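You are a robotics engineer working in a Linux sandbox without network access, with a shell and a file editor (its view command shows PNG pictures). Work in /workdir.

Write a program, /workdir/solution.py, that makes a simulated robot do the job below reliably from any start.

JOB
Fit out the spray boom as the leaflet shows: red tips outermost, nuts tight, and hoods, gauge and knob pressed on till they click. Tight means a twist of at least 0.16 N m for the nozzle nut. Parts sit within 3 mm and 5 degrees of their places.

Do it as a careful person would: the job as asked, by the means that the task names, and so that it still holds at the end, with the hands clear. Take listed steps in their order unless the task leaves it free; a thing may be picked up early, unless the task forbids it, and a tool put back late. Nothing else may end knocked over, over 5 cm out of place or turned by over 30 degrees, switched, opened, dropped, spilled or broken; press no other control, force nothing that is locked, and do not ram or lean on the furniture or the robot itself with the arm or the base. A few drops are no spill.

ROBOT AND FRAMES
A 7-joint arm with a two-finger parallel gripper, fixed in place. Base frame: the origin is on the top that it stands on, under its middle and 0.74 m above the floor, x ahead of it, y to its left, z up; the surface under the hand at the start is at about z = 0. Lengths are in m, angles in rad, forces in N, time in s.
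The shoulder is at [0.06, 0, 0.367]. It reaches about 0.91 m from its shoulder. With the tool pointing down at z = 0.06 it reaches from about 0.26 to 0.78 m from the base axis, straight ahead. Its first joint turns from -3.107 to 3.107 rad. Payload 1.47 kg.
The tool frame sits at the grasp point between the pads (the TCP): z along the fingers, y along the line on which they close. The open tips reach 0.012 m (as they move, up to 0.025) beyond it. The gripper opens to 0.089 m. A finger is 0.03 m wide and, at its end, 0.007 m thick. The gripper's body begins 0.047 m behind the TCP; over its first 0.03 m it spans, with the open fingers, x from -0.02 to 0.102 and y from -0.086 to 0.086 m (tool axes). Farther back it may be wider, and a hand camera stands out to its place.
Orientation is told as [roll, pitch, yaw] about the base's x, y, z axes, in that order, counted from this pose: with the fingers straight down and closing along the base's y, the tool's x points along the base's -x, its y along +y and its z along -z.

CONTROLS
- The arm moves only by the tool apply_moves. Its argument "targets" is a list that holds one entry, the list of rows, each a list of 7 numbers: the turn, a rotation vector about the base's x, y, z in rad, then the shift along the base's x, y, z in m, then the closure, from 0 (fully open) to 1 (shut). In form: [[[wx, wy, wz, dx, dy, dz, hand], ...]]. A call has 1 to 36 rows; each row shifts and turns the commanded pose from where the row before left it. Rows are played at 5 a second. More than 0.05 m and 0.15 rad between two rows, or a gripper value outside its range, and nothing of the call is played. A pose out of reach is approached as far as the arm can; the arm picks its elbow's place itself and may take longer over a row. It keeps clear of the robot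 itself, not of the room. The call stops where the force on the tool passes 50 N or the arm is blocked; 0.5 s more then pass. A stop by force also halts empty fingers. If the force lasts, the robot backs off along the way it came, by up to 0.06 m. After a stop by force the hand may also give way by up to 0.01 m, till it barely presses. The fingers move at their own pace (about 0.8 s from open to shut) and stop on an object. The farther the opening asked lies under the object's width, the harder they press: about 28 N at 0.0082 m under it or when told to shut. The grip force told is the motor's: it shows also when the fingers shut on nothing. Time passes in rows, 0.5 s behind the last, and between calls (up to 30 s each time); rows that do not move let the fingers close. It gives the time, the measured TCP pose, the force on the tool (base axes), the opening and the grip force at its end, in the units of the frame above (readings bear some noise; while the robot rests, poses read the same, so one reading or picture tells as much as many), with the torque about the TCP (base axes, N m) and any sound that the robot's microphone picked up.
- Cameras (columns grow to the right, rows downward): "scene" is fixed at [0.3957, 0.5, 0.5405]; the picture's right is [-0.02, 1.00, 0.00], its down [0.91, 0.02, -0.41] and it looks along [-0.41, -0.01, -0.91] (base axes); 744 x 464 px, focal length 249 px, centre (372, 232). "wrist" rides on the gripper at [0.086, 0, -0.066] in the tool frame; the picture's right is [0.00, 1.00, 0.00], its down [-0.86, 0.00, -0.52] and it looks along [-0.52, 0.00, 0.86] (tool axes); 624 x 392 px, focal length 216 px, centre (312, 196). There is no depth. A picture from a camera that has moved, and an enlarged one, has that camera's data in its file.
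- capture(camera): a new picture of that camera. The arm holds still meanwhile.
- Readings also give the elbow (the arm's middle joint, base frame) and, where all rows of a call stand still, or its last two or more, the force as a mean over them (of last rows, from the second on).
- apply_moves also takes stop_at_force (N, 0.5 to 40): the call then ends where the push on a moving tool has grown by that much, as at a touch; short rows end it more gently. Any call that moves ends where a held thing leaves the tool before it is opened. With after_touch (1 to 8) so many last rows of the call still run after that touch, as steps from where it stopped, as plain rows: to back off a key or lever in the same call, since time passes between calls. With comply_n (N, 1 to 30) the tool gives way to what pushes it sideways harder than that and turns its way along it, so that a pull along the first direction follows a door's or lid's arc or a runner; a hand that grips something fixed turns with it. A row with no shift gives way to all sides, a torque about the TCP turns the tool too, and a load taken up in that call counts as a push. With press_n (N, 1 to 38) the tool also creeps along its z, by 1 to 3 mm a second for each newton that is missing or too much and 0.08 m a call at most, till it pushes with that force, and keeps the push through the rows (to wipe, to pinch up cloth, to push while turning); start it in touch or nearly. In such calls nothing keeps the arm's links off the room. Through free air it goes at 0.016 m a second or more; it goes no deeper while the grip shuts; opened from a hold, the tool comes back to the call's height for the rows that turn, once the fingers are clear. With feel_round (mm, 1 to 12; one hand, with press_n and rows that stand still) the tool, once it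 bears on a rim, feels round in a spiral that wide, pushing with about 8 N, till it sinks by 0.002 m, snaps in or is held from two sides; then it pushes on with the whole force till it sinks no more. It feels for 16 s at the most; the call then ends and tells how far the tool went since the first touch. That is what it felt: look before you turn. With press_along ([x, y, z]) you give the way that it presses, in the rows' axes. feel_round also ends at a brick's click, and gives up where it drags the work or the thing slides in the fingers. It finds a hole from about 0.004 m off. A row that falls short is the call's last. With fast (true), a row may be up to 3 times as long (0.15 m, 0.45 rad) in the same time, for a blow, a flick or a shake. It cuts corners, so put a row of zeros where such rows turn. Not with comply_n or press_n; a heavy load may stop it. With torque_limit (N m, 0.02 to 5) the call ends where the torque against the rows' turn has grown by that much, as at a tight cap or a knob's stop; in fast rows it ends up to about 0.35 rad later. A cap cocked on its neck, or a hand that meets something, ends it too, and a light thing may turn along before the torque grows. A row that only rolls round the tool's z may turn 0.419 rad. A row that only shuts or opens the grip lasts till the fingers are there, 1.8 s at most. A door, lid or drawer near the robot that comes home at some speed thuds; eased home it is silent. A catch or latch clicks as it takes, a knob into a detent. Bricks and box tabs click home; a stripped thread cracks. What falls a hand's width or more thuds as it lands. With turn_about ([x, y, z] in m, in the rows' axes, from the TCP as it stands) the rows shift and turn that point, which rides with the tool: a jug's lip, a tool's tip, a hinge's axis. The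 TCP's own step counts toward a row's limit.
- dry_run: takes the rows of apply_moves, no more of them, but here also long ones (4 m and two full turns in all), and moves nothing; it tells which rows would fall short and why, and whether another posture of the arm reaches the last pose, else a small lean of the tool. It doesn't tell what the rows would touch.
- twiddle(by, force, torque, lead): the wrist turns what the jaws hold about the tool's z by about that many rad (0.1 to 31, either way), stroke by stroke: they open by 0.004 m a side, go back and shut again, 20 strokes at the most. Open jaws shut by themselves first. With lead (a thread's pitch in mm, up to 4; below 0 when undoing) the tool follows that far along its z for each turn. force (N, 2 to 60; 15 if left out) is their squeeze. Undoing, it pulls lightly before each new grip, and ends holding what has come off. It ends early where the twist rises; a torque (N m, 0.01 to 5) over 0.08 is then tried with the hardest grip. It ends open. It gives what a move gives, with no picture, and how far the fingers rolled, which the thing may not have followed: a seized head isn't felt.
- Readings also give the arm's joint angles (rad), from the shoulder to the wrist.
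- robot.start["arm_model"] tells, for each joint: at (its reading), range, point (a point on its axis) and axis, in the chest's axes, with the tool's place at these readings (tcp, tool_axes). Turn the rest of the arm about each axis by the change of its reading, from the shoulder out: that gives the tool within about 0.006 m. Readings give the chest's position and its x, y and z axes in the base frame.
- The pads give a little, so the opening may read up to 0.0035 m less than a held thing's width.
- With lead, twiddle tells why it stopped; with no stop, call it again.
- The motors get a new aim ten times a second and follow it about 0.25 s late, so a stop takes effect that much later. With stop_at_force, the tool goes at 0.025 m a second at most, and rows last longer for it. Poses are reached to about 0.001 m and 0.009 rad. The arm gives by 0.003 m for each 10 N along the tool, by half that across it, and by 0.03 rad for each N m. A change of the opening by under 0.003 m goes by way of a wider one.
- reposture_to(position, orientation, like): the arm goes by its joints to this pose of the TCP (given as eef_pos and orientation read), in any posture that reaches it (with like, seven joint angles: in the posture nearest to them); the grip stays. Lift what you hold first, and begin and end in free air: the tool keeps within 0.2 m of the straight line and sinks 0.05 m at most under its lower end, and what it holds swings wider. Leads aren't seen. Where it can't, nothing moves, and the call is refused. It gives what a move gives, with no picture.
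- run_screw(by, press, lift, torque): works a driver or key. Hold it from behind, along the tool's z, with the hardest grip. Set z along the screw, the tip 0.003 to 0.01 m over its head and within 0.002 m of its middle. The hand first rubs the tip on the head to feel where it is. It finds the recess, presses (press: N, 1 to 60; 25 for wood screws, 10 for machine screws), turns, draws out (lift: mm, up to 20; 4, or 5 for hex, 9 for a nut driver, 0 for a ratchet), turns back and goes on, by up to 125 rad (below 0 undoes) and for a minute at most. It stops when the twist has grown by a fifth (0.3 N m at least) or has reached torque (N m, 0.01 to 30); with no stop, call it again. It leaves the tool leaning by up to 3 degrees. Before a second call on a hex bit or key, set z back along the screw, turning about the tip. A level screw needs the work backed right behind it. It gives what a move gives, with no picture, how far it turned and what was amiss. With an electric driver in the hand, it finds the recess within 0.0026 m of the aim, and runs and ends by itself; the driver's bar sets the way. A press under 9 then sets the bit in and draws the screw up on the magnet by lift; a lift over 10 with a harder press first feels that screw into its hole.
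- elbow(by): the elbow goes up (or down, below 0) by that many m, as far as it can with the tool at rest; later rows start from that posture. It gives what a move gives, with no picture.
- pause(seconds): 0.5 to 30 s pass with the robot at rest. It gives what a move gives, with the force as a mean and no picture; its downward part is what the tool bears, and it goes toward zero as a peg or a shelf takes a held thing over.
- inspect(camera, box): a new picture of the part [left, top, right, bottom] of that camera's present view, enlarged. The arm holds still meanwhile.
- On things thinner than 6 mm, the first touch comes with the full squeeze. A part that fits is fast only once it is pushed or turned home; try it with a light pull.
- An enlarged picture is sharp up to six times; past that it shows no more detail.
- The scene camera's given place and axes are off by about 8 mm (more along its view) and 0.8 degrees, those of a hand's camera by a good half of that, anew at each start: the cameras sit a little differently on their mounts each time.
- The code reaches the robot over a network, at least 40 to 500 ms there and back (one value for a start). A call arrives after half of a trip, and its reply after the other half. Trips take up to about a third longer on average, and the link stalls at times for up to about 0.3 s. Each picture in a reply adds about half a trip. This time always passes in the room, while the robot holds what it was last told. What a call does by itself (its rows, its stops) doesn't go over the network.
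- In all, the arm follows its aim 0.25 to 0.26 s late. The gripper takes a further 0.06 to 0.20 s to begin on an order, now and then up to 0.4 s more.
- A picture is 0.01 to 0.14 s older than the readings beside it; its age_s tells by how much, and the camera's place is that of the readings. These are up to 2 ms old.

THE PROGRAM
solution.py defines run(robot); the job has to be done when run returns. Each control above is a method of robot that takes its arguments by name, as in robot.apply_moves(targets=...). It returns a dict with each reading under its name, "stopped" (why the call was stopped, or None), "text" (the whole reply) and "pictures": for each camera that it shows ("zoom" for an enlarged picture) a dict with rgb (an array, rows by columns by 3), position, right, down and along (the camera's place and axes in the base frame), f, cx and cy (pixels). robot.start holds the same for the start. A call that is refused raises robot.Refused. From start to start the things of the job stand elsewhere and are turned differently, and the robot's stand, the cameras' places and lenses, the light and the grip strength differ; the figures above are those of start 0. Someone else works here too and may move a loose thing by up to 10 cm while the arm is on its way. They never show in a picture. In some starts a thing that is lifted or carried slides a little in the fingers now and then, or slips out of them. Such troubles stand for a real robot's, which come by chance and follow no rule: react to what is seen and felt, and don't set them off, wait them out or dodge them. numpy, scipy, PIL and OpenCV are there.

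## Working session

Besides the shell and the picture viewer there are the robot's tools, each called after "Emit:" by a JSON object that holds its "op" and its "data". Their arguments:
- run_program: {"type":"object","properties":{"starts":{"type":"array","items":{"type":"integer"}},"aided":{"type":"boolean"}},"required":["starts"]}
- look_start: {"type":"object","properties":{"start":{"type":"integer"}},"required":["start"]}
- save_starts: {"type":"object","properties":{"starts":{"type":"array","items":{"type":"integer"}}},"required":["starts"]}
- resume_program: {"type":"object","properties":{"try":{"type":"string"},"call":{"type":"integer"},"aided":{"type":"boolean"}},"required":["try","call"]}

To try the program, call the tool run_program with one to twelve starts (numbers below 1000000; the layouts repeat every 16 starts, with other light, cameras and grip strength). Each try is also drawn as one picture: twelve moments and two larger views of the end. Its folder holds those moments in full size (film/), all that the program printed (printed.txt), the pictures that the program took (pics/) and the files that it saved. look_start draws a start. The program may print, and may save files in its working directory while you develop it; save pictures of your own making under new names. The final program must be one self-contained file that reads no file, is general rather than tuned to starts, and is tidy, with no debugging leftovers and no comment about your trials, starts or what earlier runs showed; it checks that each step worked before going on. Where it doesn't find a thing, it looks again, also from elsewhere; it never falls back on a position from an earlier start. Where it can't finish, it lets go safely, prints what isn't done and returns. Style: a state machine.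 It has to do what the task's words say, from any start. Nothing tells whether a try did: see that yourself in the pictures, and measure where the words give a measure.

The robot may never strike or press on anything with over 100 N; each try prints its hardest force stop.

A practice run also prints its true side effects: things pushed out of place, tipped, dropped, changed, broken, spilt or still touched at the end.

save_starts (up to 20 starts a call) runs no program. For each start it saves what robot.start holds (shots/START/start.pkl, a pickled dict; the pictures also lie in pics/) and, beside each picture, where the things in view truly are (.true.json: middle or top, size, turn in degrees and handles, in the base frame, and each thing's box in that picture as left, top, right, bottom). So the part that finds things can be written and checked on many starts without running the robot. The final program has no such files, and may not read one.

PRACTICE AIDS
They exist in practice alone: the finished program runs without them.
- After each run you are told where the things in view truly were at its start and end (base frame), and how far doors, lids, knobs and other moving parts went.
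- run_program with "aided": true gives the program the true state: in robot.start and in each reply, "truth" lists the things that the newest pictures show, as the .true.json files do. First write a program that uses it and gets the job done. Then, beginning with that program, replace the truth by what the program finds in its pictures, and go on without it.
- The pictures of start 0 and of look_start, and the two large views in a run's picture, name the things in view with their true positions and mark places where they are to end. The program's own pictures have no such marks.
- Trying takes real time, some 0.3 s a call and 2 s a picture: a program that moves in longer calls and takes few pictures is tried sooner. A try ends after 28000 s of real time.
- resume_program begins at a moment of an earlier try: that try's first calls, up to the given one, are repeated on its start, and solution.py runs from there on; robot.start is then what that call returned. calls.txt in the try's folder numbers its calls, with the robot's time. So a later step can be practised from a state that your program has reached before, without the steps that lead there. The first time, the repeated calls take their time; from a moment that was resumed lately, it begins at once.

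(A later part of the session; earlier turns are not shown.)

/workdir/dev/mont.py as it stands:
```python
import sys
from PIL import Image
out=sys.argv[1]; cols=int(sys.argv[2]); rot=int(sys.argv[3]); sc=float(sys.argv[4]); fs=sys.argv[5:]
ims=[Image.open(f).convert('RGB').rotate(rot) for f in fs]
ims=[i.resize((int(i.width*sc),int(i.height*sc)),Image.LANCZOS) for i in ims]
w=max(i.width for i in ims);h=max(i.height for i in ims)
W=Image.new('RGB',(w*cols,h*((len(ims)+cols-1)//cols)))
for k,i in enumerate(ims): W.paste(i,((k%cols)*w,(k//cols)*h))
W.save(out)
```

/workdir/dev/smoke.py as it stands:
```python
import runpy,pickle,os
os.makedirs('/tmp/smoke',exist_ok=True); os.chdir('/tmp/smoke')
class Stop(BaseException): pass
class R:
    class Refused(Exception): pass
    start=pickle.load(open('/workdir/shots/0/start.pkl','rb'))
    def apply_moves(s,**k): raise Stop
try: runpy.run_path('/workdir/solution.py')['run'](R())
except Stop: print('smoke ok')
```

```bash
cd /workdir; cat src/j_job.py
```

```text
# ---------------------------------------------------------------- the job

NOZZLE_SEATS = [f"nozzle {n}" for n in (1, 2, 3, 4)]
LEAFLET = {STRAINER: NOZZLE_SEATS, RED_TIP: NOZZLE_SEATS[::3], BLUE_TIP: NOZZLE_SEATS[1:3], NUT: NOZZLE_SEATS,
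           HOOD: NOZZLE_SEATS, GAUGE: ["tee"], KNOB: ["tap"]}
STEPS = [(kind, seat) for kind, seats in LEAFLET.items() for seat in seats]
ATTEMPTS_PER_STEP = 14
SQUEEZE = 0.008         # how far under a part's width the fingers are asked to close
LIGHT_TOUCH, FIRM_TOUCH, SNAP_FORCE = 4, 8, 25
NUT_TORQUE, NUT_PITCH = 0.25, 2
NUDGES = [0.55 * MM * np.sqrt(n) * level(2.4 * n) for n in range(16)]   # a widening spiral


class Job:
    """The state machine: each state is a method that gives the next one."""

    def __init__(self, robot):
        self.scene = robot.start["pictures"]["scene"]
        self.bench = Bench()
        self.arm = Arm(robot)
        self.eye = Eye(robot, self.arm)
        self.pilot = Pilot(self.arm, self.eye, self.bench, Kinematics(robot.start))
        self.scout = Scout(self.eye, self.pilot, self.bench)
        self.planner = Planner(self.pilot)
        self.troubles = (Unable, robot.Refused, ValueError, cv2.error)  # the last two: a picture that can't be used
        self.done = set()
        self.attempts = 0       # since the last step was done
        self.searches = self.inspections = 0
        self.kind = self.part = self.goal = self.hold = self.stance = None
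        self.last_seen = None   # where a part went missing

    def run(self):
        state = self.locate
        while state:
            DEBUG("==", state.__name__)
            try:
                state = state()
            except self.troubles as trouble:
                DEBUG("TROUBLE", repr(trouble), self.arm.pose.p, self.arm.gap)
                print(f"{state.__name__}: {trouble}")
                self.attempts += 1
                state = {self.finish: None, self.recover: self.unfold}.get(state, self.recover)
            if state and self.attempts > 2 * ATTEMPTS_PER_STEP:
                state = self.finish
        missing = [f"{kind.name} on {seat}" for kind, seat in STEPS if (kind, seat) not in self.done]
        print("Not done: " + ", ".join(missing) if missing else "The boom is fitted out.")

    def open_seats(self, kind):
        return [seat for seat in LEAFLET[kind] if (kind, seat) not in self.done]

    def seated(self, kind, seat, foot):
        return Part(kind, self.bench.seat(seat, foot + kind.height / 2), seat=seat)

    def go_to(self, pose, joints):
        self.pilot.travel(self.pilot.route_to(pose, joints, self.hold.part if self.arm.holding else None))

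    def hover(self, stance):
        """Go to above a stance, and make sure that the way down is in reach."""
        self.stance = stance
        self.go_to(stance.pose.shifted(sum(stance.way)), stance.joints)
        if not self.arm.can_follow(stance.pose):
            raise Unable("the place is out of reach")

    def descend(self, short=0.0):
        """Go gently down to the stance, or to so much above it; tells whether something was touched on the way."""
        pose, way = self.stance.pose, self.stance.way
        poses = [pose.shifted(shift) for shift in (*way[:-1], short * UP)]
        return any(self.arm.line(pose, step=0.004, touch=LIGHT_TOUCH) for pose in poses)

    def rise(self):
        for shift in self.stance.way if self.stance else [HOVER * UP]:
            self.arm.line(self.arm.aim.shifted(shift), step=0.01)

    # ---- getting to know the bench

    def locate(self):
        """Find the boom, and calibrate the hand camera on the rack beside it."""
        self.arm.line(self.arm.aim.shifted(max(0, 0.34 - self.arm.aim.p[2]) * UP), step=0.03)
        if not self.scout.find_boom(self.scene):
            raise Unable("the boom is not to be seen")
        for place, along, roll in (((-0.115, 0.1), 0.1, 2.4), ((-0.03, 0.16), 0.08, 0.8),
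                                   ((-0.115, 0.05), 0.12, -0.8), ((-0.1, 0.14), 0.06, -2.4)):
            self.scout.views += self.scout.look_from([*place, 0.24], [-0.115, along, 0], roll)
        if self.scout.calibrate() < 3:
            raise Unable("the rack is not to be seen")
        self.scout.table = table_colour(self.scout.views, self.bench)
        return self.survey

    def survey(self):
        """Find the leaflet and the loose parts, and measure the seats."""
        bench, scout = self.bench, self.scout
        views = scout.look_from([0.06, 0.15, 0.36], [0.1, 0.15, 0]) + scout.look_from([0.06, -0.1, 0.36], [0.1, -0.15, 0])
        bench.leaflet = find_leaflet(views, bench) if views else None
        scout.views += views
        self.last_seen = bench.boom.out([-0.1, 0, 0])
        scout.search(self.last_seen, lambda covered: covered > 0.25 and all(len(bench.loose(k)) >= k.count for k in KINDS),
                     seen_already=list(scout.views))
        scout.calibrate()
        scout.measure_seats(SEATS)
        DEBUG_KEEP("map", bench, self.eye.mount_error, scout.table)
        return self.choose

    # ---- getting a part

    def choose(self):
        """Take the leaflet's next step."""
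        DEBUG_STATE(self)
        self.kind = next((kind for kind in LEAFLET if self.open_seats(kind)), None)
        self.attempts += 1
        self.hold, self.stance, self.arm.sounds = None, None, ""
        if self.attempts > ATTEMPTS_PER_STEP:
            return self.finish
        if self.kind is None:
            return self.inspect
        DEBUG("STEP", self.kind.name, self.open_seats(self.kind), self.attempts)
        for seat in self.open_seats(self.kind):
            self.part = self.bench.stack(seat)[-1]
            if self.part.kind is self.kind:
                return self.examine_seat
        return self.examine if self.all_there() else self.search

    def all_there(self):
        return len(self.bench.loose(self.kind)) >= len(self.open_seats(self.kind))

    def search(self):
        """Look for a missing part, from another height each time."""
        self.searches += 1
        self.scout.search(self.last_seen, lambda _: self.all_there(), (CLOSE_LOOK, 0.28)[self.searches % 2])
        if not self.bench.loose(self.kind):
            self.attempts += 4
        return self.examine

    def examine(self):
        """Measure the step's parts, take the most awkward one while most seats are open, and measure its neighbours."""
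        def measure_all(parts):
            for part in parts:
                if not part.measured and part in self.bench.parts and not self.scout.study(part):
                    self.forget(part)

        self.scout.measure_seats(self.open_seats(self.kind))
        measure_all(self.bench.loose(self.kind))
        self.part = part = min((part for part in self.bench.loose(self.kind) if part.measured), default=None,
                               key=lambda part: 2 * part.failures - part.tilt)
        if part:
            measure_all([other for other in self.bench.loose()
                         if np.linalg.norm(other.middle - part.middle) < other.kind.span + part.kind.span + 0.025])
        return self.plan if part in self.bench.parts and part.measured else self.choose

    def forget(self, part):
        DEBUG_PRINT("forget", part.kind.name, part.middle.round(3))
        self.last_seen = part.middle
        if part in self.bench.parts:
            self.bench.parts.remove(part)

    def plans(self, part):
        """The part's way to a seat; else a way to open table that leads on; else one for what is in the way; else any."""
        planner, kind = self.planner, part.kind
        seats = sorted((self.seated(kind, seat, max(kind.home, kind.rim - 0.012)) for seat in self.open_seats(kind)),
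                       key=lambda goal: np.linalg.norm(goal.middle - part.middle))
        yield from planner.plans(part, seats)
        rests = list(planner.resting_places(part))
        aside = list(planner.plans(part, rests))
        yield from (plan for plan in aside if planner.leads_on(plan, seats))
        for other in planner.in_the_way(part, seats if aside else seats + rests[::4]):
            if other.measured or self.scout.study(other):
                yield from planner.plans(other, planner.resting_places(other))
        yield from aside
        yield from planner.plans(part, [rest for rest in rests if rest.tilt < 0.01], rough=True)

    def plan(self):
        plan = next(self.plans(self.part), None)
        if plan is None:
            self.part.failures, self.part.measured = self.part.failures + 1, False
            raise Unable("no way to grip the part")
        self.part, self.goal, self.hold, self.stance = plan.part, plan.goal, plan.hold, plan.pick
        DEBUG_PLAN(self)
        return self.approach

    def approach(self):
        """Go to above the part, and see that it and the things round it are still where they were."""
        part, stance, planned = self.part, self.stance, self.part.middle
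        self.arm.grip(stance.opening)
        self.hover(stance)
        part.measured = self.scout.confirm(part, RESTING)
        self.scout.take_stock(self.eye.look())
        stance.pose = stance.pose.shifted(part.middle - planned)
        if not part.measured or self.planner.spare_room(stance.pose, stance.opening, [part]) < -0.15:
            DEBUG_PRINT("changed", part.kind.name, part.measured)
            return self.choose
        return self.pick

    def pick(self):
        """Close the fingers on the part and lift it."""
        arm, part, stance, hold = self.arm, self.part, self.stance, self.hold
        if self.descend() and np.linalg.norm(arm.pose.p - stance.pose.p) > 2 * MM:
            raise Unable("something is under the fingers")
        arm.settle(stance.pose, 0.7 * MM)
        DEBUG("pick miss", (arm.pose.p - stance.pose.p) * 1000)
        arm.grip(hold.width - hold.slack - SQUEEZE)
        DEBUG("gap", arm.gap, hold.width, (arm.pose.p - stance.pose.p) * 1000)
        if not -0.0035 - hold.slack < arm.gap - hold.width < 0.0015:
            raise Unable("the part is not between the fingers")
        hold.part = Part(part.kind, arm.pose.into(part.middle) * [1, 0, 1], hold.part.axis)
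        self.bench.parts.remove(part)
        arm.holding = hold.width - hold.slack
        self.rise()
        return self.carry

    # ---- fitting it

    def carry(self):
        """Take the part to above its goal."""
        stance = self.planner.stance(self.goal, self.hold.squared())
        if stance is None:
            raise Unable("no room for the hand")
        self.hover(stance)
        return self.align if self.goal.seat else self.set_down

    def align(self):
        """See whether the part has slid in the fingers, and bring it in line with its seat."""
        tool, axes = self.arm.pose, self.stance.pose.R
        held = self.hold.part.out_of(tool)
        fit, score = fit_in_hand(DEBUG_edges := self.scout.edges_of(held), held)
        DEBUG_HELD(self, held)
        DEBUG_KEEP("held", fit, [DEBUG_edges], score, held)
        DEBUG("in hand", (fit.at(0) - held.at(0)) @ tool.R * 1000, score, DEBUG_TRUTH(fit))
        if score > FAINT_FIT:
            self.hold.part = self.hold.part.shifted((fit.at(0) - held.at(0)) @ tool.R * [1, 0, 1])
        self.stance.pose = Pose(self.goal.middle - axes @ self.hold.squared().part.middle, axes)
        return self.insert

    def insert(self):
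        """Lower the part into its seat; where it catches on the rim, try again a little aside."""
        arm, kind, foot, depth = self.arm, self.kind, self.hold.part.at(0), self.goal.at(0)[2]

        def lower(pose, height, step, force):
            """Take the part's foot toward a height; gives the height that it gets to."""
            arm.line(pose.shifted((height - pose.out(foot)[2]) * UP), step=step, touch=force)
            DEBUG("foot", height, arm.pose.out(foot)[2], (arm.pose.p - self.stance.pose.p)[:2] * 1000, arm.reply["force"])
            return arm.pose.out(foot)[2]

        along_pads = across(self.stance.pose.R[:, 1])[0]
        lower(self.stance.pose, max(thing.top for thing in self.bench.stack(self.goal.seat)) + 0.007, 0.004, LIGHT_TOUCH)
        caught = kind.rim
        for nudge in NUDGES:
            pose = self.stance.pose.shifted(nudge + 0.5 * (nudge @ along_pads) * along_pads)
            lower(pose, max(kind.rim, caught - MM) + 0.003, 0.002, kind.touch)
            caught = lower(pose, kind.rim - 0.0035, 0.0006, kind.touch)
            if caught > kind.rim - 0.0014:
                continue
            beyond, force = (0.008, SNAP_FORCE) if kind.fitting == "snap" else (0.002, LIGHT_TOUCH)
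            if lower(pose, depth - beyond, 0.001, force) < (kind.rim + depth) / 2 or kind.fitting == "screw":
                DEBUG_NUDGE(kind, nudge)
                if kind.fitting != "snap" or "snap" in arm.sounds or arm.is_hemmed_in():
                    return self.release
                break
        self.bench.stack(self.goal.seat)[0].measured = False
        raise Unable("the part does not go in")

    def set_down(self):
        self.descend(short=0.008)
        self.arm.line(self.stance.pose.shifted(-0.006 * UP), step=0.0008, touch=2)
        return self.release

    def release(self):
        part = self.part
        part.become(self.hold.part.out_of(self.arm.pose), measured=False)
        part.seat = self.goal.seat
        self.bench.parts.append(part)
        self.hold = None
        self.arm.let_go(self.stance.opening)
        self.rise()
        return self.check if part.seat else self.choose

    def sits_square(self):
        offset = self.part.at(0) - self.bench.seat(self.part.seat, self.kind.rim)
        DEBUG("judge", offset * 1000, np.degrees(self.part.tilt))
        return np.linalg.norm(offset[:2]) < 0.004 and offset[2] < 0.002 and self.part.tilt < 0.17

    def check(self):
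        """A quick look whether the part has stayed on its seat."""
        part, kind = self.part, self.kind
        part.become(self.seated(kind, part.seat, kind.home))
        there = self.scout.confirm(part, SEATED, np.arange(0, kind.rim - kind.home + 0.002, MM), GOOD_FIT)
        return self.fasten if there and self.sits_square() else self.examine_seat

    def examine_seat(self):
        """A close look at the seat. A part that is only perched on it counts as loose again."""
        if not self.scout.study_on_seat(self.part):
            self.forget(self.part)
        elif self.sits_square():
            return self.fasten
        DEBUG_PRINT("not seated", self.kind.name)
        self.part.seat = None
        return self.choose

    def fasten(self):
        part, kind = self.part, self.kind
        part.become(self.seated(kind, part.seat, np.clip(part.at(0)[2], kind.home, kind.rim - 0.002)))
        return self.tighten if kind.fitting == "screw" else self.accept if "snap" in self.arm.sounds else self.press

    def stand_over(self, height, gap):
        """Go to above the seated part, to bring the finger ends to this height on it. The hand leans only if it must."""
        for lean in np.radians([0, 2, -2, 4, -4, 7, -7]):
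            axis = slanted(lean)
            held = Part(self.kind, finger_reach(gap) * UP + (self.kind.height / 2 - height) * axis, axis)
            if stance := self.planner.stance(self.part, Hold(held, gap)):
                self.hover(stance)
                return stance
        raise Unable("no room for the hand")

    def tighten(self):
        arm = self.arm
        stance = self.stand_over(0.006, self.kind.bands[0, 2])
        arm.grip(stance.opening)
        if self.descend():
            raise Unable("something is under the fingers")
        arm.settle(stance.pose, 0.6 * MM)
        tight = any(arm.screw(26, NUT_TORQUE, NUT_PITCH) for _ in range(3))
        self.rise()
        if not tight:
            raise Unable("the nut does not get tight")
        return self.press

    def press(self):
        """Press the part home with the finger ends, and feel how high it then stands."""
        arm, kind = self.arm, self.kind
        gap = 0.002 if kind.fitting == "push" else kind.bands[0, 2] - 0.0095
        pose = self.stand_over(kind.height + 0.012, gap).pose
        arm.grip(gap)
        home = kind.home + kind.height + finger_reach(gap)
        beyond, force = (0.011, SNAP_FORCE) if kind.fitting == "snap" else (0.005, FIRM_TOUCH)
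        if not self.descend():
            for height, step in ((home + 0.003, 0.0015), (home - beyond, 0.0005)):
                arm.line(pose.shifted((height - pose.p[2]) * UP), step=step, touch=force)
        proud = arm.pose.p[2] - home
        DEBUG("proud", proud * 1000, arm.reply["force"])
        self.rise()
        if abs(proud) > 0.0022:
            raise Unable("the part is not at its height")
        return self.accept

    def accept(self):
        self.part.become(self.seated(self.kind, self.part.seat, self.kind.home))
        self.done.add((self.kind, self.part.seat))
        self.attempts = 0
        return self.choose

    # ---- trouble, and the end

    def recover(self):
        """Get clear after trouble. A part that is still held is put on open table."""
        arm = self.arm
        if self.stance:
            self.planner.failed.append(self.stance.pose)
        if not arm.holding and self.hold:
            if self.part in self.bench.parts:
                self.part.failures, self.part.measured = self.part.failures + 1, False
            else:
                self.last_seen = arm.pose.p
                if self.goal.seat and np.linalg.norm((arm.pose.p - self.goal.middle)[:2]) < 0.04:
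                    self.bench.parts.append(self.goal)
            arm.let_go(max(arm.gap, self.hold.width + 0.006))
            self.hold = None
        if arm.pose.p[2] < 0.17:
            self.rise()
        if not arm.holding:
            return self.choose if self.last_seen is not None else self.locate
        self.hold.askew = 0
        rests = self.planner.resting_places(self.hold.part.out_of(arm.pose))
        self.goal = next((rest for rest in rests if self.planner.stance(rest, self.hold)), self.goal)
        return self.carry

    def unfold(self):
        """Where the hand can't rise straight, take it by the joints to a high and easy pose."""
        self.go_to(*self.pilot.hub(self.arm.pose))
        return self.recover

    def inspect(self):
        """A last look at every seat."""
        for seat in SEATS:
            top = self.bench.stack(seat)[-1]
            if self.pilot.watch(top, CLOSE_LOOK, (0.5, 0.3)) and not self.scout.confirm(top, SEATED):
                self.done.discard((top.kind, seat))
        self.inspections += 1
        return self.finish if len(self.done) == len(STEPS) or self.inspections > 2 else self.choose

    def finish(self):
        """Put down what may still be held, and take the hand away."""
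        arm = self.arm
        if arm.holding:
            arm.line(arm.aim.shifted(-arm.aim.p[2] * UP), step=0.004, touch=LIGHT_TOUCH)
            arm.let_go(arm.holding + 0.01)
        arm.line(arm.aim.shifted(max(0, 0.22 - arm.aim.p[2]) * UP))
        return None


def run(robot):
    robot = DEBUG_ROBOT(robot)
    Job(robot).run()
```

```bash
cd /workdir; cat dev/lib.py dev/dbg.py dev/mk.sh dev/clean.sh dev/x_search.py; ls runs/049_start3037 runs/049_start3037/pics | head -40; cat runs/049_start3037/printed.txt runs/049_start3040/printed.txt
```

```text
import sys,glob,json,pickle,os,time
sys.path.insert(0,'/workdir/dev')
from pio import load,save
_src=sorted(glob.glob('/workdir/src/*.py'))
for _f in [_src[0],'/workdir/dev/dbg.py']+_src[1:]:
    exec(compile(open(_f).read(),_f,'exec'),globals())
def start(n): return pickle.load(open(f'/workdir/shots/{n}/start.pkl','rb'))
def yaw_of(f): return np.arctan2(f.R[1,0],f.R[0,0])
NAMES={'gauze strainer':STRAINER,'red spray tip':RED_TIP,'blue spray tip':BLUE_TIP,'nozzle nut':NUT,'drift hood':HOOD,'pressure gauge':GAUGE}
def truth(n):
    out=[]
    for d in os.listdir('/workdir/shots'):
        if int(d)%16!=n%16: continue
        for f in glob.glob(f'/workdir/shots/{d}/pics/*.true.json'):
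            for t in json.load(open(f))['things']:
                k=NAMES.get(t['name'],KNOB if 'knob' in t['name'] else None)
                if k and not any(p.kind is k and np.linalg.norm(p.middle-t['centre'])<.004 for p in out):
                    p=Part(k,np.array(t['centre'])); p.t=t; out.append(p)
    return out
class Fake:
    Refused=KeyError
    def __init__(s,n): s.start=start(n)
_e=Eye(Fake(0),Arm(Fake(0)))
def view(f,me,gap=OPEN_GAP):
    _e.mount_error=me; v=_e.view_of(load(f)); v.gap=gap; return v
def survey(d):
    c=np.load(d+'/cal.npy'); return [view(f,c[:6]) for f in sorted(glob.glob(d+'/pics/*wrist.png'))],Pose.on_table(*c[6:]),c[:6]
SURVEYS={int(x[:-8].split('start')[1]):x[:-8] for x in sorted(glob.glob('/workdir/runs/01[01]_*/cal.npy'))}
def draw(v,parts,size=300,text='',zoom=1.35):
    p=parts[0]; c=v.pixels(p.middle); h=zoom*p.kind.span*v.f/v.camera.into(p.middle)[2]; k=size/2/h
    im=cv2.warpAffine(v.rgb,np.array([[k,0,size/2-k*c[0]],[0,k,size/2-k*c[1]]]),(size,size),flags=cv2.INTER_CUBIC)
    im=(255*(im/255.)**.75).astype('u1')
    for p,col in zip(parts,[(255,0,255),(0,255,255)]):
        for u in (v.pixels(outline(p,v.camera.p)[0])-c)*k+size/2: cv2.circle(im,tuple((u*16).round().astype(int).tolist()),10,col,-1,cv2.LINE_AA,4)
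    cv2.putText(im,text,(2,13),0,.45,(0,0,0),3); cv2.putText(im,text,(2,13),0,.45,(255,255,0)); return im
def sheet(tiles,cols=6,f='v/a.png'):
    tiles=tiles+[tiles[0]*0]*(-len(tiles)%cols); save(f,np.vstack([np.hstack(tiles[i:i+cols]) for i in range(0,len(tiles),cols)]))
def unplain(x):
    if isinstance(x,list): return [unplain(y) for y in x]
    if isinstance(x,dict):
        if 'kind' in x: return Part(globals()[x['kind']],x['middle'],x['axis'],x['seat'])
        if 'R' in x: return Pose(x['p'],x['R'])
        if 'boom' in x:
            b=Bench(); b.boom,b.leaflet,b.parts=unplain(x['boom']),unplain(x['leaflet']),unplain(x['parts']); return b
    return x
def keep(d):
    out=[]
    with open(d+'/keep.pkl','rb') as f:
        while True:
            try: out.append(unplain(list(pickle.load(f))))
            except EOFError: return out
def pics(d): return [None]+sorted([f for f in glob.glob(d+'/pics/*.png') if '/000_' not in f],key=lambda f:int(os.path.basename(f).split('_')[0]))
def kname(k): return [n for n,v in globals().items() if v is k][0]

def view(f,me,gap=OPEN_GAP):
    p=load(f); c=camera_of(p); return View(p,c,me,_e.tool_for(c),gap)
class Run:
    def __init__(s,d):
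        s.d=d; s.K=keep(d); s.P=pics(d); s.pic={k[2]:k for k in s.K if k[1]=='pic'}
        m=[k for k in s.K if k[1]=='map'][0]; s.B,s.me,s.table=m[2:5]
    def view(s,n):
        k=s.pic[n]; v=View(load(s.P[n]),k[3],s.me,k[4],k[5]); t=k[6] or []
        v.truth=t.get('things',[]) if isinstance(t,dict) else t; v.n=n; v.call=k[0]; return v
    def of(s,tag): return [k for k in s.K if k[1]==tag]
    def bench(s,call): return [k for k in s.K if k[1] in('map','state') and k[0]<=call][-1][2]
def job(n,B):
    n=[m for m in (n,n%16) if os.path.exists(f'/workdir/shots/{m}')][0]
    j=Job(Fake(n)); j.bench.__dict__.update(B.__dict__)
    for p in j.bench.parts: p.measured=True
    return j
import time as _time, pickle as _pickle, os as _os
np.set_printoptions(suppress=True, linewidth=200, precision=4)
_OFFLINE=_os.path.exists('/workdir/dev') and _os.getcwd()=='/workdir'
_STATE={'t':0,'calls':0}
def DEBUG(*a):
    a=[round(float(x),4) if isinstance(x,(float,np.floating)) else x for x in a]
    if _OFFLINE: print('  #',*a)
    else:
        with open('log.txt','a') as f: print(f"[{_STATE['calls']} {_STATE['t']:.0f}]",*a,file=f)
def DEBUG_KEEP(*a):
    if not _OFFLINE:
        with open('keep.pkl','ab') as f: _pickle.dump((_STATE['calls'],*[_plain(x) for x in a]),f)
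def _plain(x):
    if isinstance(x,Part): return dict(kind=[n for n,v in globals().items() if v is x.kind][0],middle=x.middle,axis=x.axis,seat=x.seat)
    if isinstance(x,Pose): return dict(p=x.p,R=x.R)
    if isinstance(x,Bench): return dict(boom=_plain(x.boom),leaflet=_plain(x.leaflet),parts=_plain(x.parts))
    if isinstance(x,Edges): return x.view.n
    if isinstance(x,(list,tuple)): return [_plain(y) for y in x]
    return x
class DEBUG_ROBOT:
    def __init__(s,r): s.r=r; s.start=r.start; s.Refused=r.Refused
    def __getattr__(s,n):
        def f(**k):
            _STATE['calls']+=1
            r=getattr(s.r,n)(**k); _STATE['t']=r.get('t',_STATE['t'])
            for p in (r.get('pictures') or {}).values(): p['call']=_STATE['pics']=_STATE.get('pics',0)+1
            if r.get('pictures'): _STATE['truth']=r.get('truth')
            if r.get('heard') or (r.get('stopped') and 'as much as was asked' not in r['stopped']): DEBUG('  >',n,r.get('stopped'),r.get('heard'))
            return r
        return f
def DEBUG_TRUTH(part):
    t=_STATE.get('truth') or []
    if isinstance(t,dict): t=t.get('things',[])
    t=[x for x in t if 'centre' in x and getattr(part.kind,'name','?').split()[-1] in x['name']]
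    if not t: return ''
    x=min(t,key=lambda x:np.linalg.norm(part.middle-x['centre']))
    return f"err {((part.middle-x['centre'])*1000).round(1)} tilt {np.degrees(part.tilt):.0f}/{x['tilt']}"
def DEBUG_VIEW(v,p):
    v.n=p.get('call')
    if v.n: DEBUG_KEEP('pic',v.n,v.told,v.tool,v.gap,_STATE.get('truth'))
def DEBUG_PRINT(*a):
    DEBUG('!!',*a); print(f"[{_STATE['calls']}]",*a)
def DEBUG_STATE(j):
    DEBUG_KEEP('state',j.bench,j.eye.mount_error,j.scout.table,[STEPS.index(s) for s in j.done])
def DEBUG_PLAN(j):
    h,s=j.hold,j.stance; a=h.part.axis
    DEBUG(f"PLAN {j.part.kind.name} -> {j.goal.seat or j.goal.middle} tilt {np.degrees(j.part.tilt):.0f}->{np.degrees(j.goal.tilt):.0f} slant {np.degrees(np.arctan2(a[0],-a[2])):.0f} foot {(h.part.at(0)-[0,0,finger_reach(h.width)]).round(4)*1e3} hc {h.cost:.2f} lean {np.degrees(np.arccos(-s.pose.R[2,2])):.0f} play {(s.opening-h.width)*1e3:.0f} cost {s.cost:.2f}")
    if not j.goal.seat: DEBUG_PRINT('relocate',j.part.kind.name,round(np.degrees(j.part.tilt)),round(np.degrees(j.goal.tilt)))
def DEBUG_HELD(j,g):
    t=_STATE.get('truth') or []
    if isinstance(t,dict): t=t.get('things',[])
    t=[x for x in t if 'centre' in x and g.kind.name.split()[-1] in x['name']]
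    if t:
        x=min(t,key=lambda x:np.linalg.norm(g.middle-x['centre'])); d=(x['centre']-g.middle)@j.arm.pose.R*1000
        DEBUG('HELD true-guess (tool)',d.round(1),'tilt',x['tilt'])
        if np.linalg.norm(d)>1.8 or abs(x['tilt']-np.degrees(g.tilt))>3: DEBUG_PRINT('held off',g.kind.name,d.round(1),x['tilt'])
def DEBUG_NUDGE(k,n):
    i=round((np.linalg.norm(n)/.00055)**2)
    if i>1: DEBUG_PRINT('nudges',k.name,i)
def DEBUG_SWING(a,b):
    DEBUG_KEEP('swing',a,b)
    if abs(a-b).max()>.5: DEBUG('OTHER POSTURE',a.round(2),b.round(2))
#!/bin/bash
# usage: mk.sh [extra.py]  -> debug build
cd /workdir; cat src/a_head.py dev/dbg.py src/[b-z]_*.py $1 > solution.py; python -m py_compile solution.py
python dev/names.py
python dev/smoke.py
#!/bin/bash
cd /workdir; cat src/[a-z]_*.py | sed -e 's/ as DEBUG_why//' -e 's/DEBUG_edges := //' | grep -v DEBUG > solution.py
python -m py_compile solution.py && python dev/names.py && python dev/smoke.py; wc -l solution.py; awk 'length>130' solution.py | wc -l


def _choose(self):
    self.scout.search(np.array([-0.3, -0.2, 0]), lambda covered: covered > 0.3, 0.28)
    print([(p.kind.name, p.middle.round(3).tolist()) for p in self.bench.loose() if p.middle[0] < 0.05], [len(self.bench.loose(k)) for k in KINDS])
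    self.scout.search(np.array([-0.3, -0.2, 0]), lambda covered: covered > 0.25, CLOSE_LOOK)
    print([len(self.bench.loose(k)) for k in KINDS])
    return self.finish
Job.choose = _choose
runs/049_start3037:
calls.txt
film
film.png
pics
printed.txt
solution.py

runs/049_start3037/pics:
000_scene.json
000_scene.png
000_wrist.json
000_wrist.png
005_wrist.json
005_wrist.png
009_wrist.json
009_wrist.png
012_wrist.json
012_wrist.png
017_wrist.json
017_wrist.png
022_wrist.json
022_wrist.png
026_wrist.json
026_wrist.png
029_wrist.json
029_wrist.png
034_wrist.json
034_wrist.png
039_wrist.json
039_wrist.png
044_wrist.json
044_wrist.png
051_wrist.json
051_wrist.png
055_wrist.json
055_wrist.png
061_wrist.json
061_wrist.png
066_zoom.json
Not done: strainer on nozzle 1, strainer on nozzle 2, strainer on nozzle 3, strainer on nozzle 4, red tip on nozzle 1, red tip on nozzle 4, blue tip on nozzle 2, blue tip on nozzle 3, nut on nozzle 1, nut on nozzle 2, nut on nozzle 3, nut on nozzle 4, hood on nozzle 1, hood on nozzle 2, hood on nozzle 3, hood on nozzle 4, gauge on tee, knob on tap
pick: the part is not between the fingers
Not done: strainer on nozzle 1, strainer on nozzle 2, strainer on nozzle 4, red tip on nozzle 1, red tip on nozzle 4, blue tip on nozzle 2, blue tip on nozzle 3, nut on nozzle 1, nut on nozzle 2, nut on nozzle 3, nut on nozzle 4, hood on nozzle 1, hood on nozzle 2, hood on nozzle 3, hood on nozzle 4, gauge on tee, knob on tap
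```

```bash
cd /workdir; export OMP_NUM_THREADS=1 OPENBLAS_NUM_THREADS=1; dev/mk.sh; python dev/mont.py v/a.png 2 0 1 runs/049_start3037/pics/0{05,09,34,61}_wrist.png $(ls runs/049_start3040/pics/*wrist.png | sed -n '2p;3p;9p;14p')
```

```text
smoke ok
```

View /workdir/v/a.png

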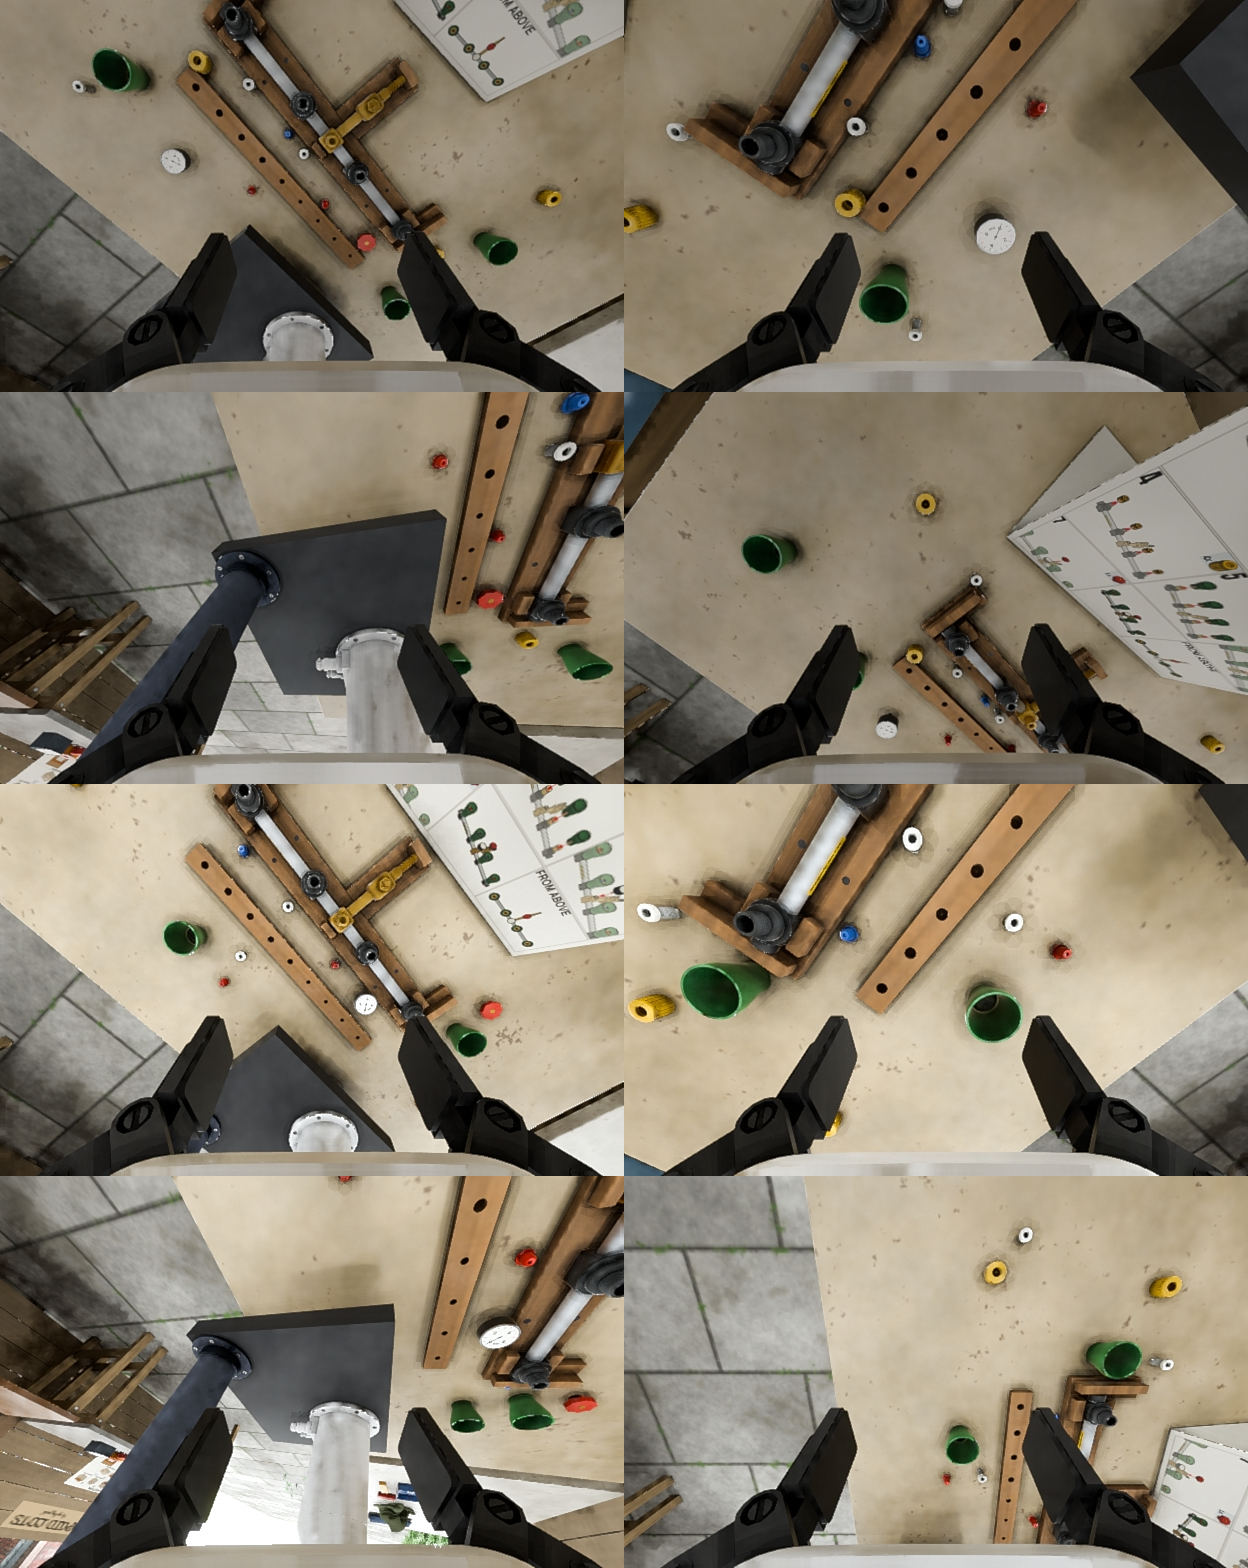

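Emit:
{"op": "run_program", "data": {"starts": [3037,3040], "aided": true}}

```text
start 3037: the program ran to its end; ended at 1438 s after 799 calls; force stops 0; side effects: none; picture: runs/050_start3037/film.png
truly, at the start (base frame, m): gauze strainer middle [0.285, 0.382, 0.013], turned -14.0 degrees; red spray tip middle [0.158, 0.253, 0.01], turned -178.0 degrees; gauze strainer middle [0.419, 0.499, 0.013], turned -94.0 degrees; blue spray tip middle [0.281, 0.285, 0.01], turned -30.0 degrees; gauze strainer middle [0.076, 0.555, 0.013], turned -49.0 degrees; blue spray tip middle [0.262, -0.282, 0.01], turned -26.0 degrees; gauze strainer middle [0.28, 0.242, 0.013], turned -109.0 degrees; red spray tip middle [0.247, 0.142, 0.01], turned -123.0 degrees; nozzle nut middle [0.432, 0.637, 0.011], turned 24.0 degrees; drift hood middle [0.149, 0.516, 0.025], turned -176.0 degrees; nozzle nut middle [0.248, 0.458, 0.011], turned -67.0 degrees; drift hood middle [0.212, 0.734, 0.025], turned 35.0 degrees; nozzle nut middle [0.581, -0.125, 0.011], turned 26.0 degrees; drift hood middle [0.446, -0.136, 0.025], turned 11.0 degrees; nozzle nut middle [0.352, -0.089, 0.011], turned -10.0 degrees; drift hood middle [0.221, -0.119, 0.025], turned 103.0 degrees
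truly, at the end (base frame, m): blue spray tip middle [0.33, 0.299, 0.077], turned 15.0 degrees; blue spray tip middle [0.33, 0.16, 0.077], turned 57.0 degrees; red spray tip middle [0.329, 0.02, 0.077], turned -125.0 degrees; drift hood middle [0.33, 0.44, 0.068], turned 163.0 degrees; nozzle nut middle [0.33, 0.3, 0.068], turned -129.0 degrees; drift hood middle [0.33, 0.3, 0.068], turned 6.0 degrees; nozzle nut middle [0.329, 0.02, 0.069], turned 47.0 degrees; drift hood middle [0.33, 0.16, 0.068], turned 61.0 degrees; nozzle nut middle [0.33, 0.16, 0.069], turned 29.0 degrees; drift hood middle [0.329, 0.02, 0.068], turned 142.0 degrees; pressure gauge middle [0.33, 0.23, 0.064], turned 35.0 degrees; tap knob middle [0.41, 0.23, 0.065], turned -104.0 degrees; boom pipe middle [0.393, 0.23, 0.041], turned -90.0 degrees; leaflet middle [0.63, 0.329, 0.133], turned -80.0 degrees
The boom is fitted out.

start 3040: the program ran to its end; ended at 1668 s after 832 calls; force stops 0; side effects: none; picture: runs/050_start3040/film.png
truly, at the start (base frame, m): gauze strainer middle [0.435, 0.566, 0.013], turned -162.0 degrees; red spray tip middle [0.09, 0.33, 0.01], turned 85.0 degrees; gauze strainer middle [0.188, 0.745, 0.013], turned 49.0 degrees; blue spray tip middle [0.278, 0.463, 0.01], turned 63.0 degrees; gauze strainer middle [0.277, 0.352, 0.013], turned -41.0 degrees; gauze strainer middle [0.156, 0.345, 0.013], turned -23.0 degrees; red spray tip middle [0.275, 0.221, 0.01], turned 106.0 degrees; nozzle nut middle [0.407, 0.682, 0.011], turned -34.0 degrees; drift hood middle [0.337, 0.58, 0.025], turned 124.0 degrees; nozzle nut middle [0.154, 0.701, 0.011], turned -168.0 degrees; drift hood middle [0.113, 0.426, 0.025], turned 133.0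 degrees; nozzle nut middle [0.266, -0.221, 0.011], turned 39.0 degrees; drift hood middle [0.378, -0.055, 0.025], turned -90.0 degrees; nozzle nut middle [0.224, -0.165, 0.011], turned -176.0 degrees; drift hood middle [0.289, -0.083, 0.025], turned -106.0 degrees; pressure gauge middle [0.273, 0.132, 0.018], turned -2.0 degrees
truly, at the end (base frame, m): red spray tip middle [0.331, 0.489, 0.077], turned 64.0 degrees; blue spray tip middle [0.33, 0.35, 0.077], turned -59.0 degrees; blue spray tip middle [0.33, 0.209, 0.077], turned 159.0 degrees; red spray tip middle [0.329, 0.069, 0.077], turned 110.0 degrees; nozzle nut middle [0.33, 0.35, 0.068], turned -133.0 degrees; drift hood middle [0.331, 0.49, 0.068], turned 124.0 degrees; nozzle nut middle [0.331, 0.49, 0.069], turned 174.0 degrees; drift hood middle [0.33, 0.35, 0.068], turned 105.0 degrees; drift hood middle [0.329, 0.07, 0.068], turned -66.0 degrees; nozzle nut middle [0.33, 0.21, 0.068], turned 171.0 degrees; drift hood middle [0.33, 0.21, 0.068], turned -52.0 degrees; pressure gauge middle [0.33, 0.28, 0.064], turned 56.0 degrees; tap knob middle [0.41, 0.279, 0.065], turned 148.0 degrees; boom pipe middle [0.393, 0.279, 0.041], turned -90.0 degrees; leaflet middle [0.615, 0.238, 0.133], turned -85.0 degrees
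The boom is fitted out.
```

```bash
cd /workdir; cat src/d_eye.py; grep -n -E "capture|inspect" runs/049_start3037/calls.txt | head -40 | cut -c1-120 | awk '{printf "%s | ", $0} END {print ""}' | cut -c1-2500
```

```text
# ---------------------------------------------------------------- pictures

def camera_of(picture):
    axes = np.stack([picture["right"], picture["down"], picture["along"]], 1)
    return Pose(np.array(picture["position"], float), Rot.from_matrix(axes).as_matrix())


class View:
    """A picture with its camera; the mount's error (shift and turn, in the camera's axes) is allowed for."""

    def __init__(self, picture, told, mount_error=np.zeros(6), tool=None, gap=OPEN_GAP):
        self.told, self.tool, self.gap = told, tool, gap
        DEBUG_VIEW(self, picture)
        self.rgb = np.asarray(picture["rgb"])
        self.f = picture["f"]
        self.centre = np.array([picture["cx"], picture["cy"]]) - 0.5
        self.size = np.array(self.rgb.shape[1::-1])
        self.correct(mount_error)

    def correct(self, mount_error):
        self.camera = Pose(self.told.out(mount_error[:3]), self.told.R @ Rot.from_rotvec(mount_error[3:]).as_matrix())

    def pixels(self, points):
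        seen = self.camera.into(points)
        return seen[..., :2] / np.maximum(seen[..., 2:], 0.002) * self.f + self.centre

    def shows(self, points, border=2):
        pixels = self.pixels(points)
        return ((pixels >= border) & (pixels <= self.size - 1 - border)).all(-1)

    def rays(self, pixels):
        flat = (np.asarray(pixels) - self.centre) / self.f
        return unit(np.concatenate([flat, np.ones_like(flat[..., :1])], -1)) @ self.camera.R.T

    def at_height(self, pixels, height):
        rays = self.rays(pixels)
        return self.camera.p + rays * (height - self.camera.p[2]) / np.minimum(rays[..., 2:], -0.01)

    def behind_hand(self, points, margin):
        hand = np.concatenate([finger_boxes(self.gap), HAND_BODY[:1]])
        return boxes_hide(self.tool.into(self.camera.p), self.tool.into(points), hand, margin)

    def logs(self, blur):
        return np.log(cv2.GaussianBlur(self.rgb.astype(np.float32), (0, 0), blur) + 10)

    def sample(self, image, points, outside=0.0):
        """The image's values at a two-dimensional array of points."""
        return cv2.remap(image, self.pixels(points).astype(np.float32), None, cv2.INTER_LINEAR, borderValue=outside)


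class Eye:
    """The hand camera."""

    def __init__(self, robot, arm):
        self.robot, self.arm = robot, arm
        self.whole = robot.start["pictures"]["wrist"]
        told = camera_of(self.whole)
        self.mount = Pose(arm.pose.into(told.p), arm.pose.R.T @ told.R)
        self.mount_error = np.zeros(6)

    def tool_for(self, camera):
        axes = camera.R @ self.mount.R.T
        return Pose(camera.p - axes @ self.mount.p, axes)

    def view_of(self, picture):
        """The camera's pose is taken from the tool's, so that what is seen agrees with where the fingers go."""
        tool = self.arm.pose
        return View(picture, Pose(tool.out(self.mount.p), tool.R @ self.mount.R), self.mount_error, tool, self.arm.gap)

    def look(self):
        return self.view_of(self.robot.capture(camera="wrist")["pictures"]["wrist"])

    def look_at(self, point, radius):
        """An enlarged picture of what lies within the radius of a point."""
        seen = self.mount.into(self.arm.pose.into(point))
        half = np.array([self.whole["cx"], self.whole["cy"]])
        depth = max(seen[2], 0.03)
        share = np.clip(self.whole["f"] * radius * np.linalg.norm(seen) / depth ** 2 / half[1], 1 / 6, 1)
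        if share > 0.8:
            return self.look()
        middle = np.clip(half + self.whole["f"] * seen[:2] / depth, share * half, (2 - share) * half)
        box = np.round([*(middle - share * half), *(middle + share * half)]).astype(int).tolist()
        return self.view_of(self.robot.inspect(camera="wrist", box=box)["pictures"]["zoom"])


def table_grid(middle, half, pitch, height):
    ticks = np.arange(-round(half / pitch), round(half / pitch) + 1) * pitch
    x, y = np.meshgrid(middle[0] + ticks, middle[1] + ticks, indexing="ij")
    return np.stack([x, y, np.full_like(x, height)], -1)


def find_cradle(view, middle, half, yaws, pitch):
    """Match the wooden cradle and rack to a picture. Gives the boom's frame and how clear the match is."""
    logs = view.logs(0.8)
    wood = np.clip(logs[..., 0] - logs[..., 1], 0, 0.6)
    grid = table_grid(middle, half + 0.3, pitch, 0.015)
    plan = view.sample(wood, grid, outside=float(np.median(wood)))
    patch = table_grid((0, 0), 0.31, pitch, 0.0119)

    def mean(image, where):
        return cv2.filter2D(image, -1, (where / where.sum()).reshape(patch.shape[:2]).astype(np.float32))

    best, frame = -np.inf, None
    for yaw in yaws:
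        points = Pose.on_table(0, 0, yaw).into(patch.reshape(-1, 3))
        plank, pipe = box_distance(points, PLANKS), box_distance(points, PIPE)
        on, off = (plank < 0.001) & (pipe > 0.012), (plank > 0.004) & (plank < 0.04)
        spread = sum(mean(plan ** 2, where) - mean(plan, where) ** 2 for where in (on, off))
        match = (mean(plan, on) - mean(plan, off)) / np.sqrt(spread + 0.01)
        if match.max() > best:
            best, frame = match.max(), Pose.on_table(*grid.reshape(-1, 3)[match.argmax(), :2], yaw)
    return frame, best


def find_hole(view, expected, bore, search, pitch=0.0003):
    """The middle of a dark round hole in a level surface near the expected point, or None."""
    grid = table_grid(expected, bore / 2 + search, pitch, expected[2])
    if not view.shows(grid[::len(grid) - 1, ::len(grid) - 1]).all():
        return None
    red = view.sample(view.rgb[..., 0].astype(np.float32), grid)
    around = np.percentile(red, 70)
    dark = np.clip((0.75 * around - red) / (0.45 * around + 1), 0, 1)
    count, labels, stats, _ = cv2.connectedComponentsWithStats((dark > 0).astype(np.uint8))
    for n in range(1, count):
        left, top, width, height = stats[n, :4]
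        weight = dark * (labels == n)
        diameter = 2 * pitch * np.sqrt(weight.sum() / np.pi)
        whole = min(left, top) > 0 and max(left + width, top + height) < len(grid)
        if whole and abs(np.log(width / height)) < 0.22 and -0.0028 < diameter - bore < 0.0012:
            return np.tensordot(weight, grid, 2) / weight.sum()
    return None


def calibrate(views, boom, mount_error):
    """Fit the camera's mount and the rack's place to the rack's holes as several views show them.

    Gives the mount's error, the boom's frame and how many of the views agree with them.
    """
    x = np.r_[mount_error, boom.p[:2], np.arctan2(boom.R[1, 0], boom.R[0, 0])]
    for search, softness in ((0.012, 0.5), (0.005, 0.12)):
        sightings = []
        for view in views:
            view.correct(x[:6])
            holes = enumerate(zip(Pose.on_table(*x[6:]).out(RACK_HOLES), RACK_BORES))
            found = {n: find_hole(view, hole, bore, search) for n, (hole, bore) in holes
                     if unit(view.camera.p - hole)[2] > 0.55}
            found = {n: view.pixels(hole) for n, hole in found.items() if hole is not None}
            if found:
                sightings.append((view, list(found), np.array(list(found.values()))))

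        def misses(x):
            holes = Pose.on_table(*x[6:]).out(RACK_HOLES)
            for view, _, _ in sightings:
                view.correct(x[:6])
            return [(view.pixels(holes[numbers]) - pixels).ravel() for view, numbers, pixels in sightings]

        x = least_squares(lambda x: np.concatenate(misses(x) + [12 * x[:6]]), x,
                          loss="cauchy" if softness < 0.2 else "soft_l1", f_scale=softness, x_scale=MM).x
    agreeing = sum(len(miss) >= 6 and np.median(abs(miss)) < 0.25 for miss in misses(x))
    DEBUG("calibrate", (x * 1000).round(2), [(len(m) // 2, round(float(np.median(abs(m))), 2)) for m in misses(x)])
    for view in views:
        view.correct(x[:6])
    return x[:6], Pose.on_table(*x[6:]), agreeing
4:4 5.9 s capture | 7:7 11.6 s capture | 10:10 15.4 s capture | 14:14 20.9 s capture | 18:18 26.3 s capture | 21:21 30.8 s capture | 24:24 33.4 s capture | 28:28 39.6 s capture | 32:32 44.2 s capture | 36:36 48.9 s capture | 42:42 56.8 s capture | 45:45 60.8 s capture | 50:50 69.4 s capture | 54:54 74.5 s inspect | 57:57 78.2 s inspect | 60:60 81.6 s inspect | 63:63 85.1 s inspect | 66:66 87.8 s inspect | 69:69 90.9 s inspect | 72:72 94.3 s inspect | 75:75 96.8 s inspect | 78:78 100.0 s inspect | 81:81 102.5 s inspect | 84:84 106.0 s inspect | 88:88 110.0 s inspect | 92:92 114.7 s capture | 93:93 115.2 s inspect | 96:96 118.6 s inspect | 99:99 123.7 s capture | 100:100 124.0 s inspect | 103:103 127.3 s inspect | 106:106 130.2 s capture | 107:107 130.6 s inspect | 110:110 133.5 s inspect | 113:113 136.7 s capture | 114:114 137.1 s inspect | 117:117 139.6 s inspect | 121:121 144.0 s capture | 122:122 144.4 s inspect | 125:125 147.4 s inspect | 
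```

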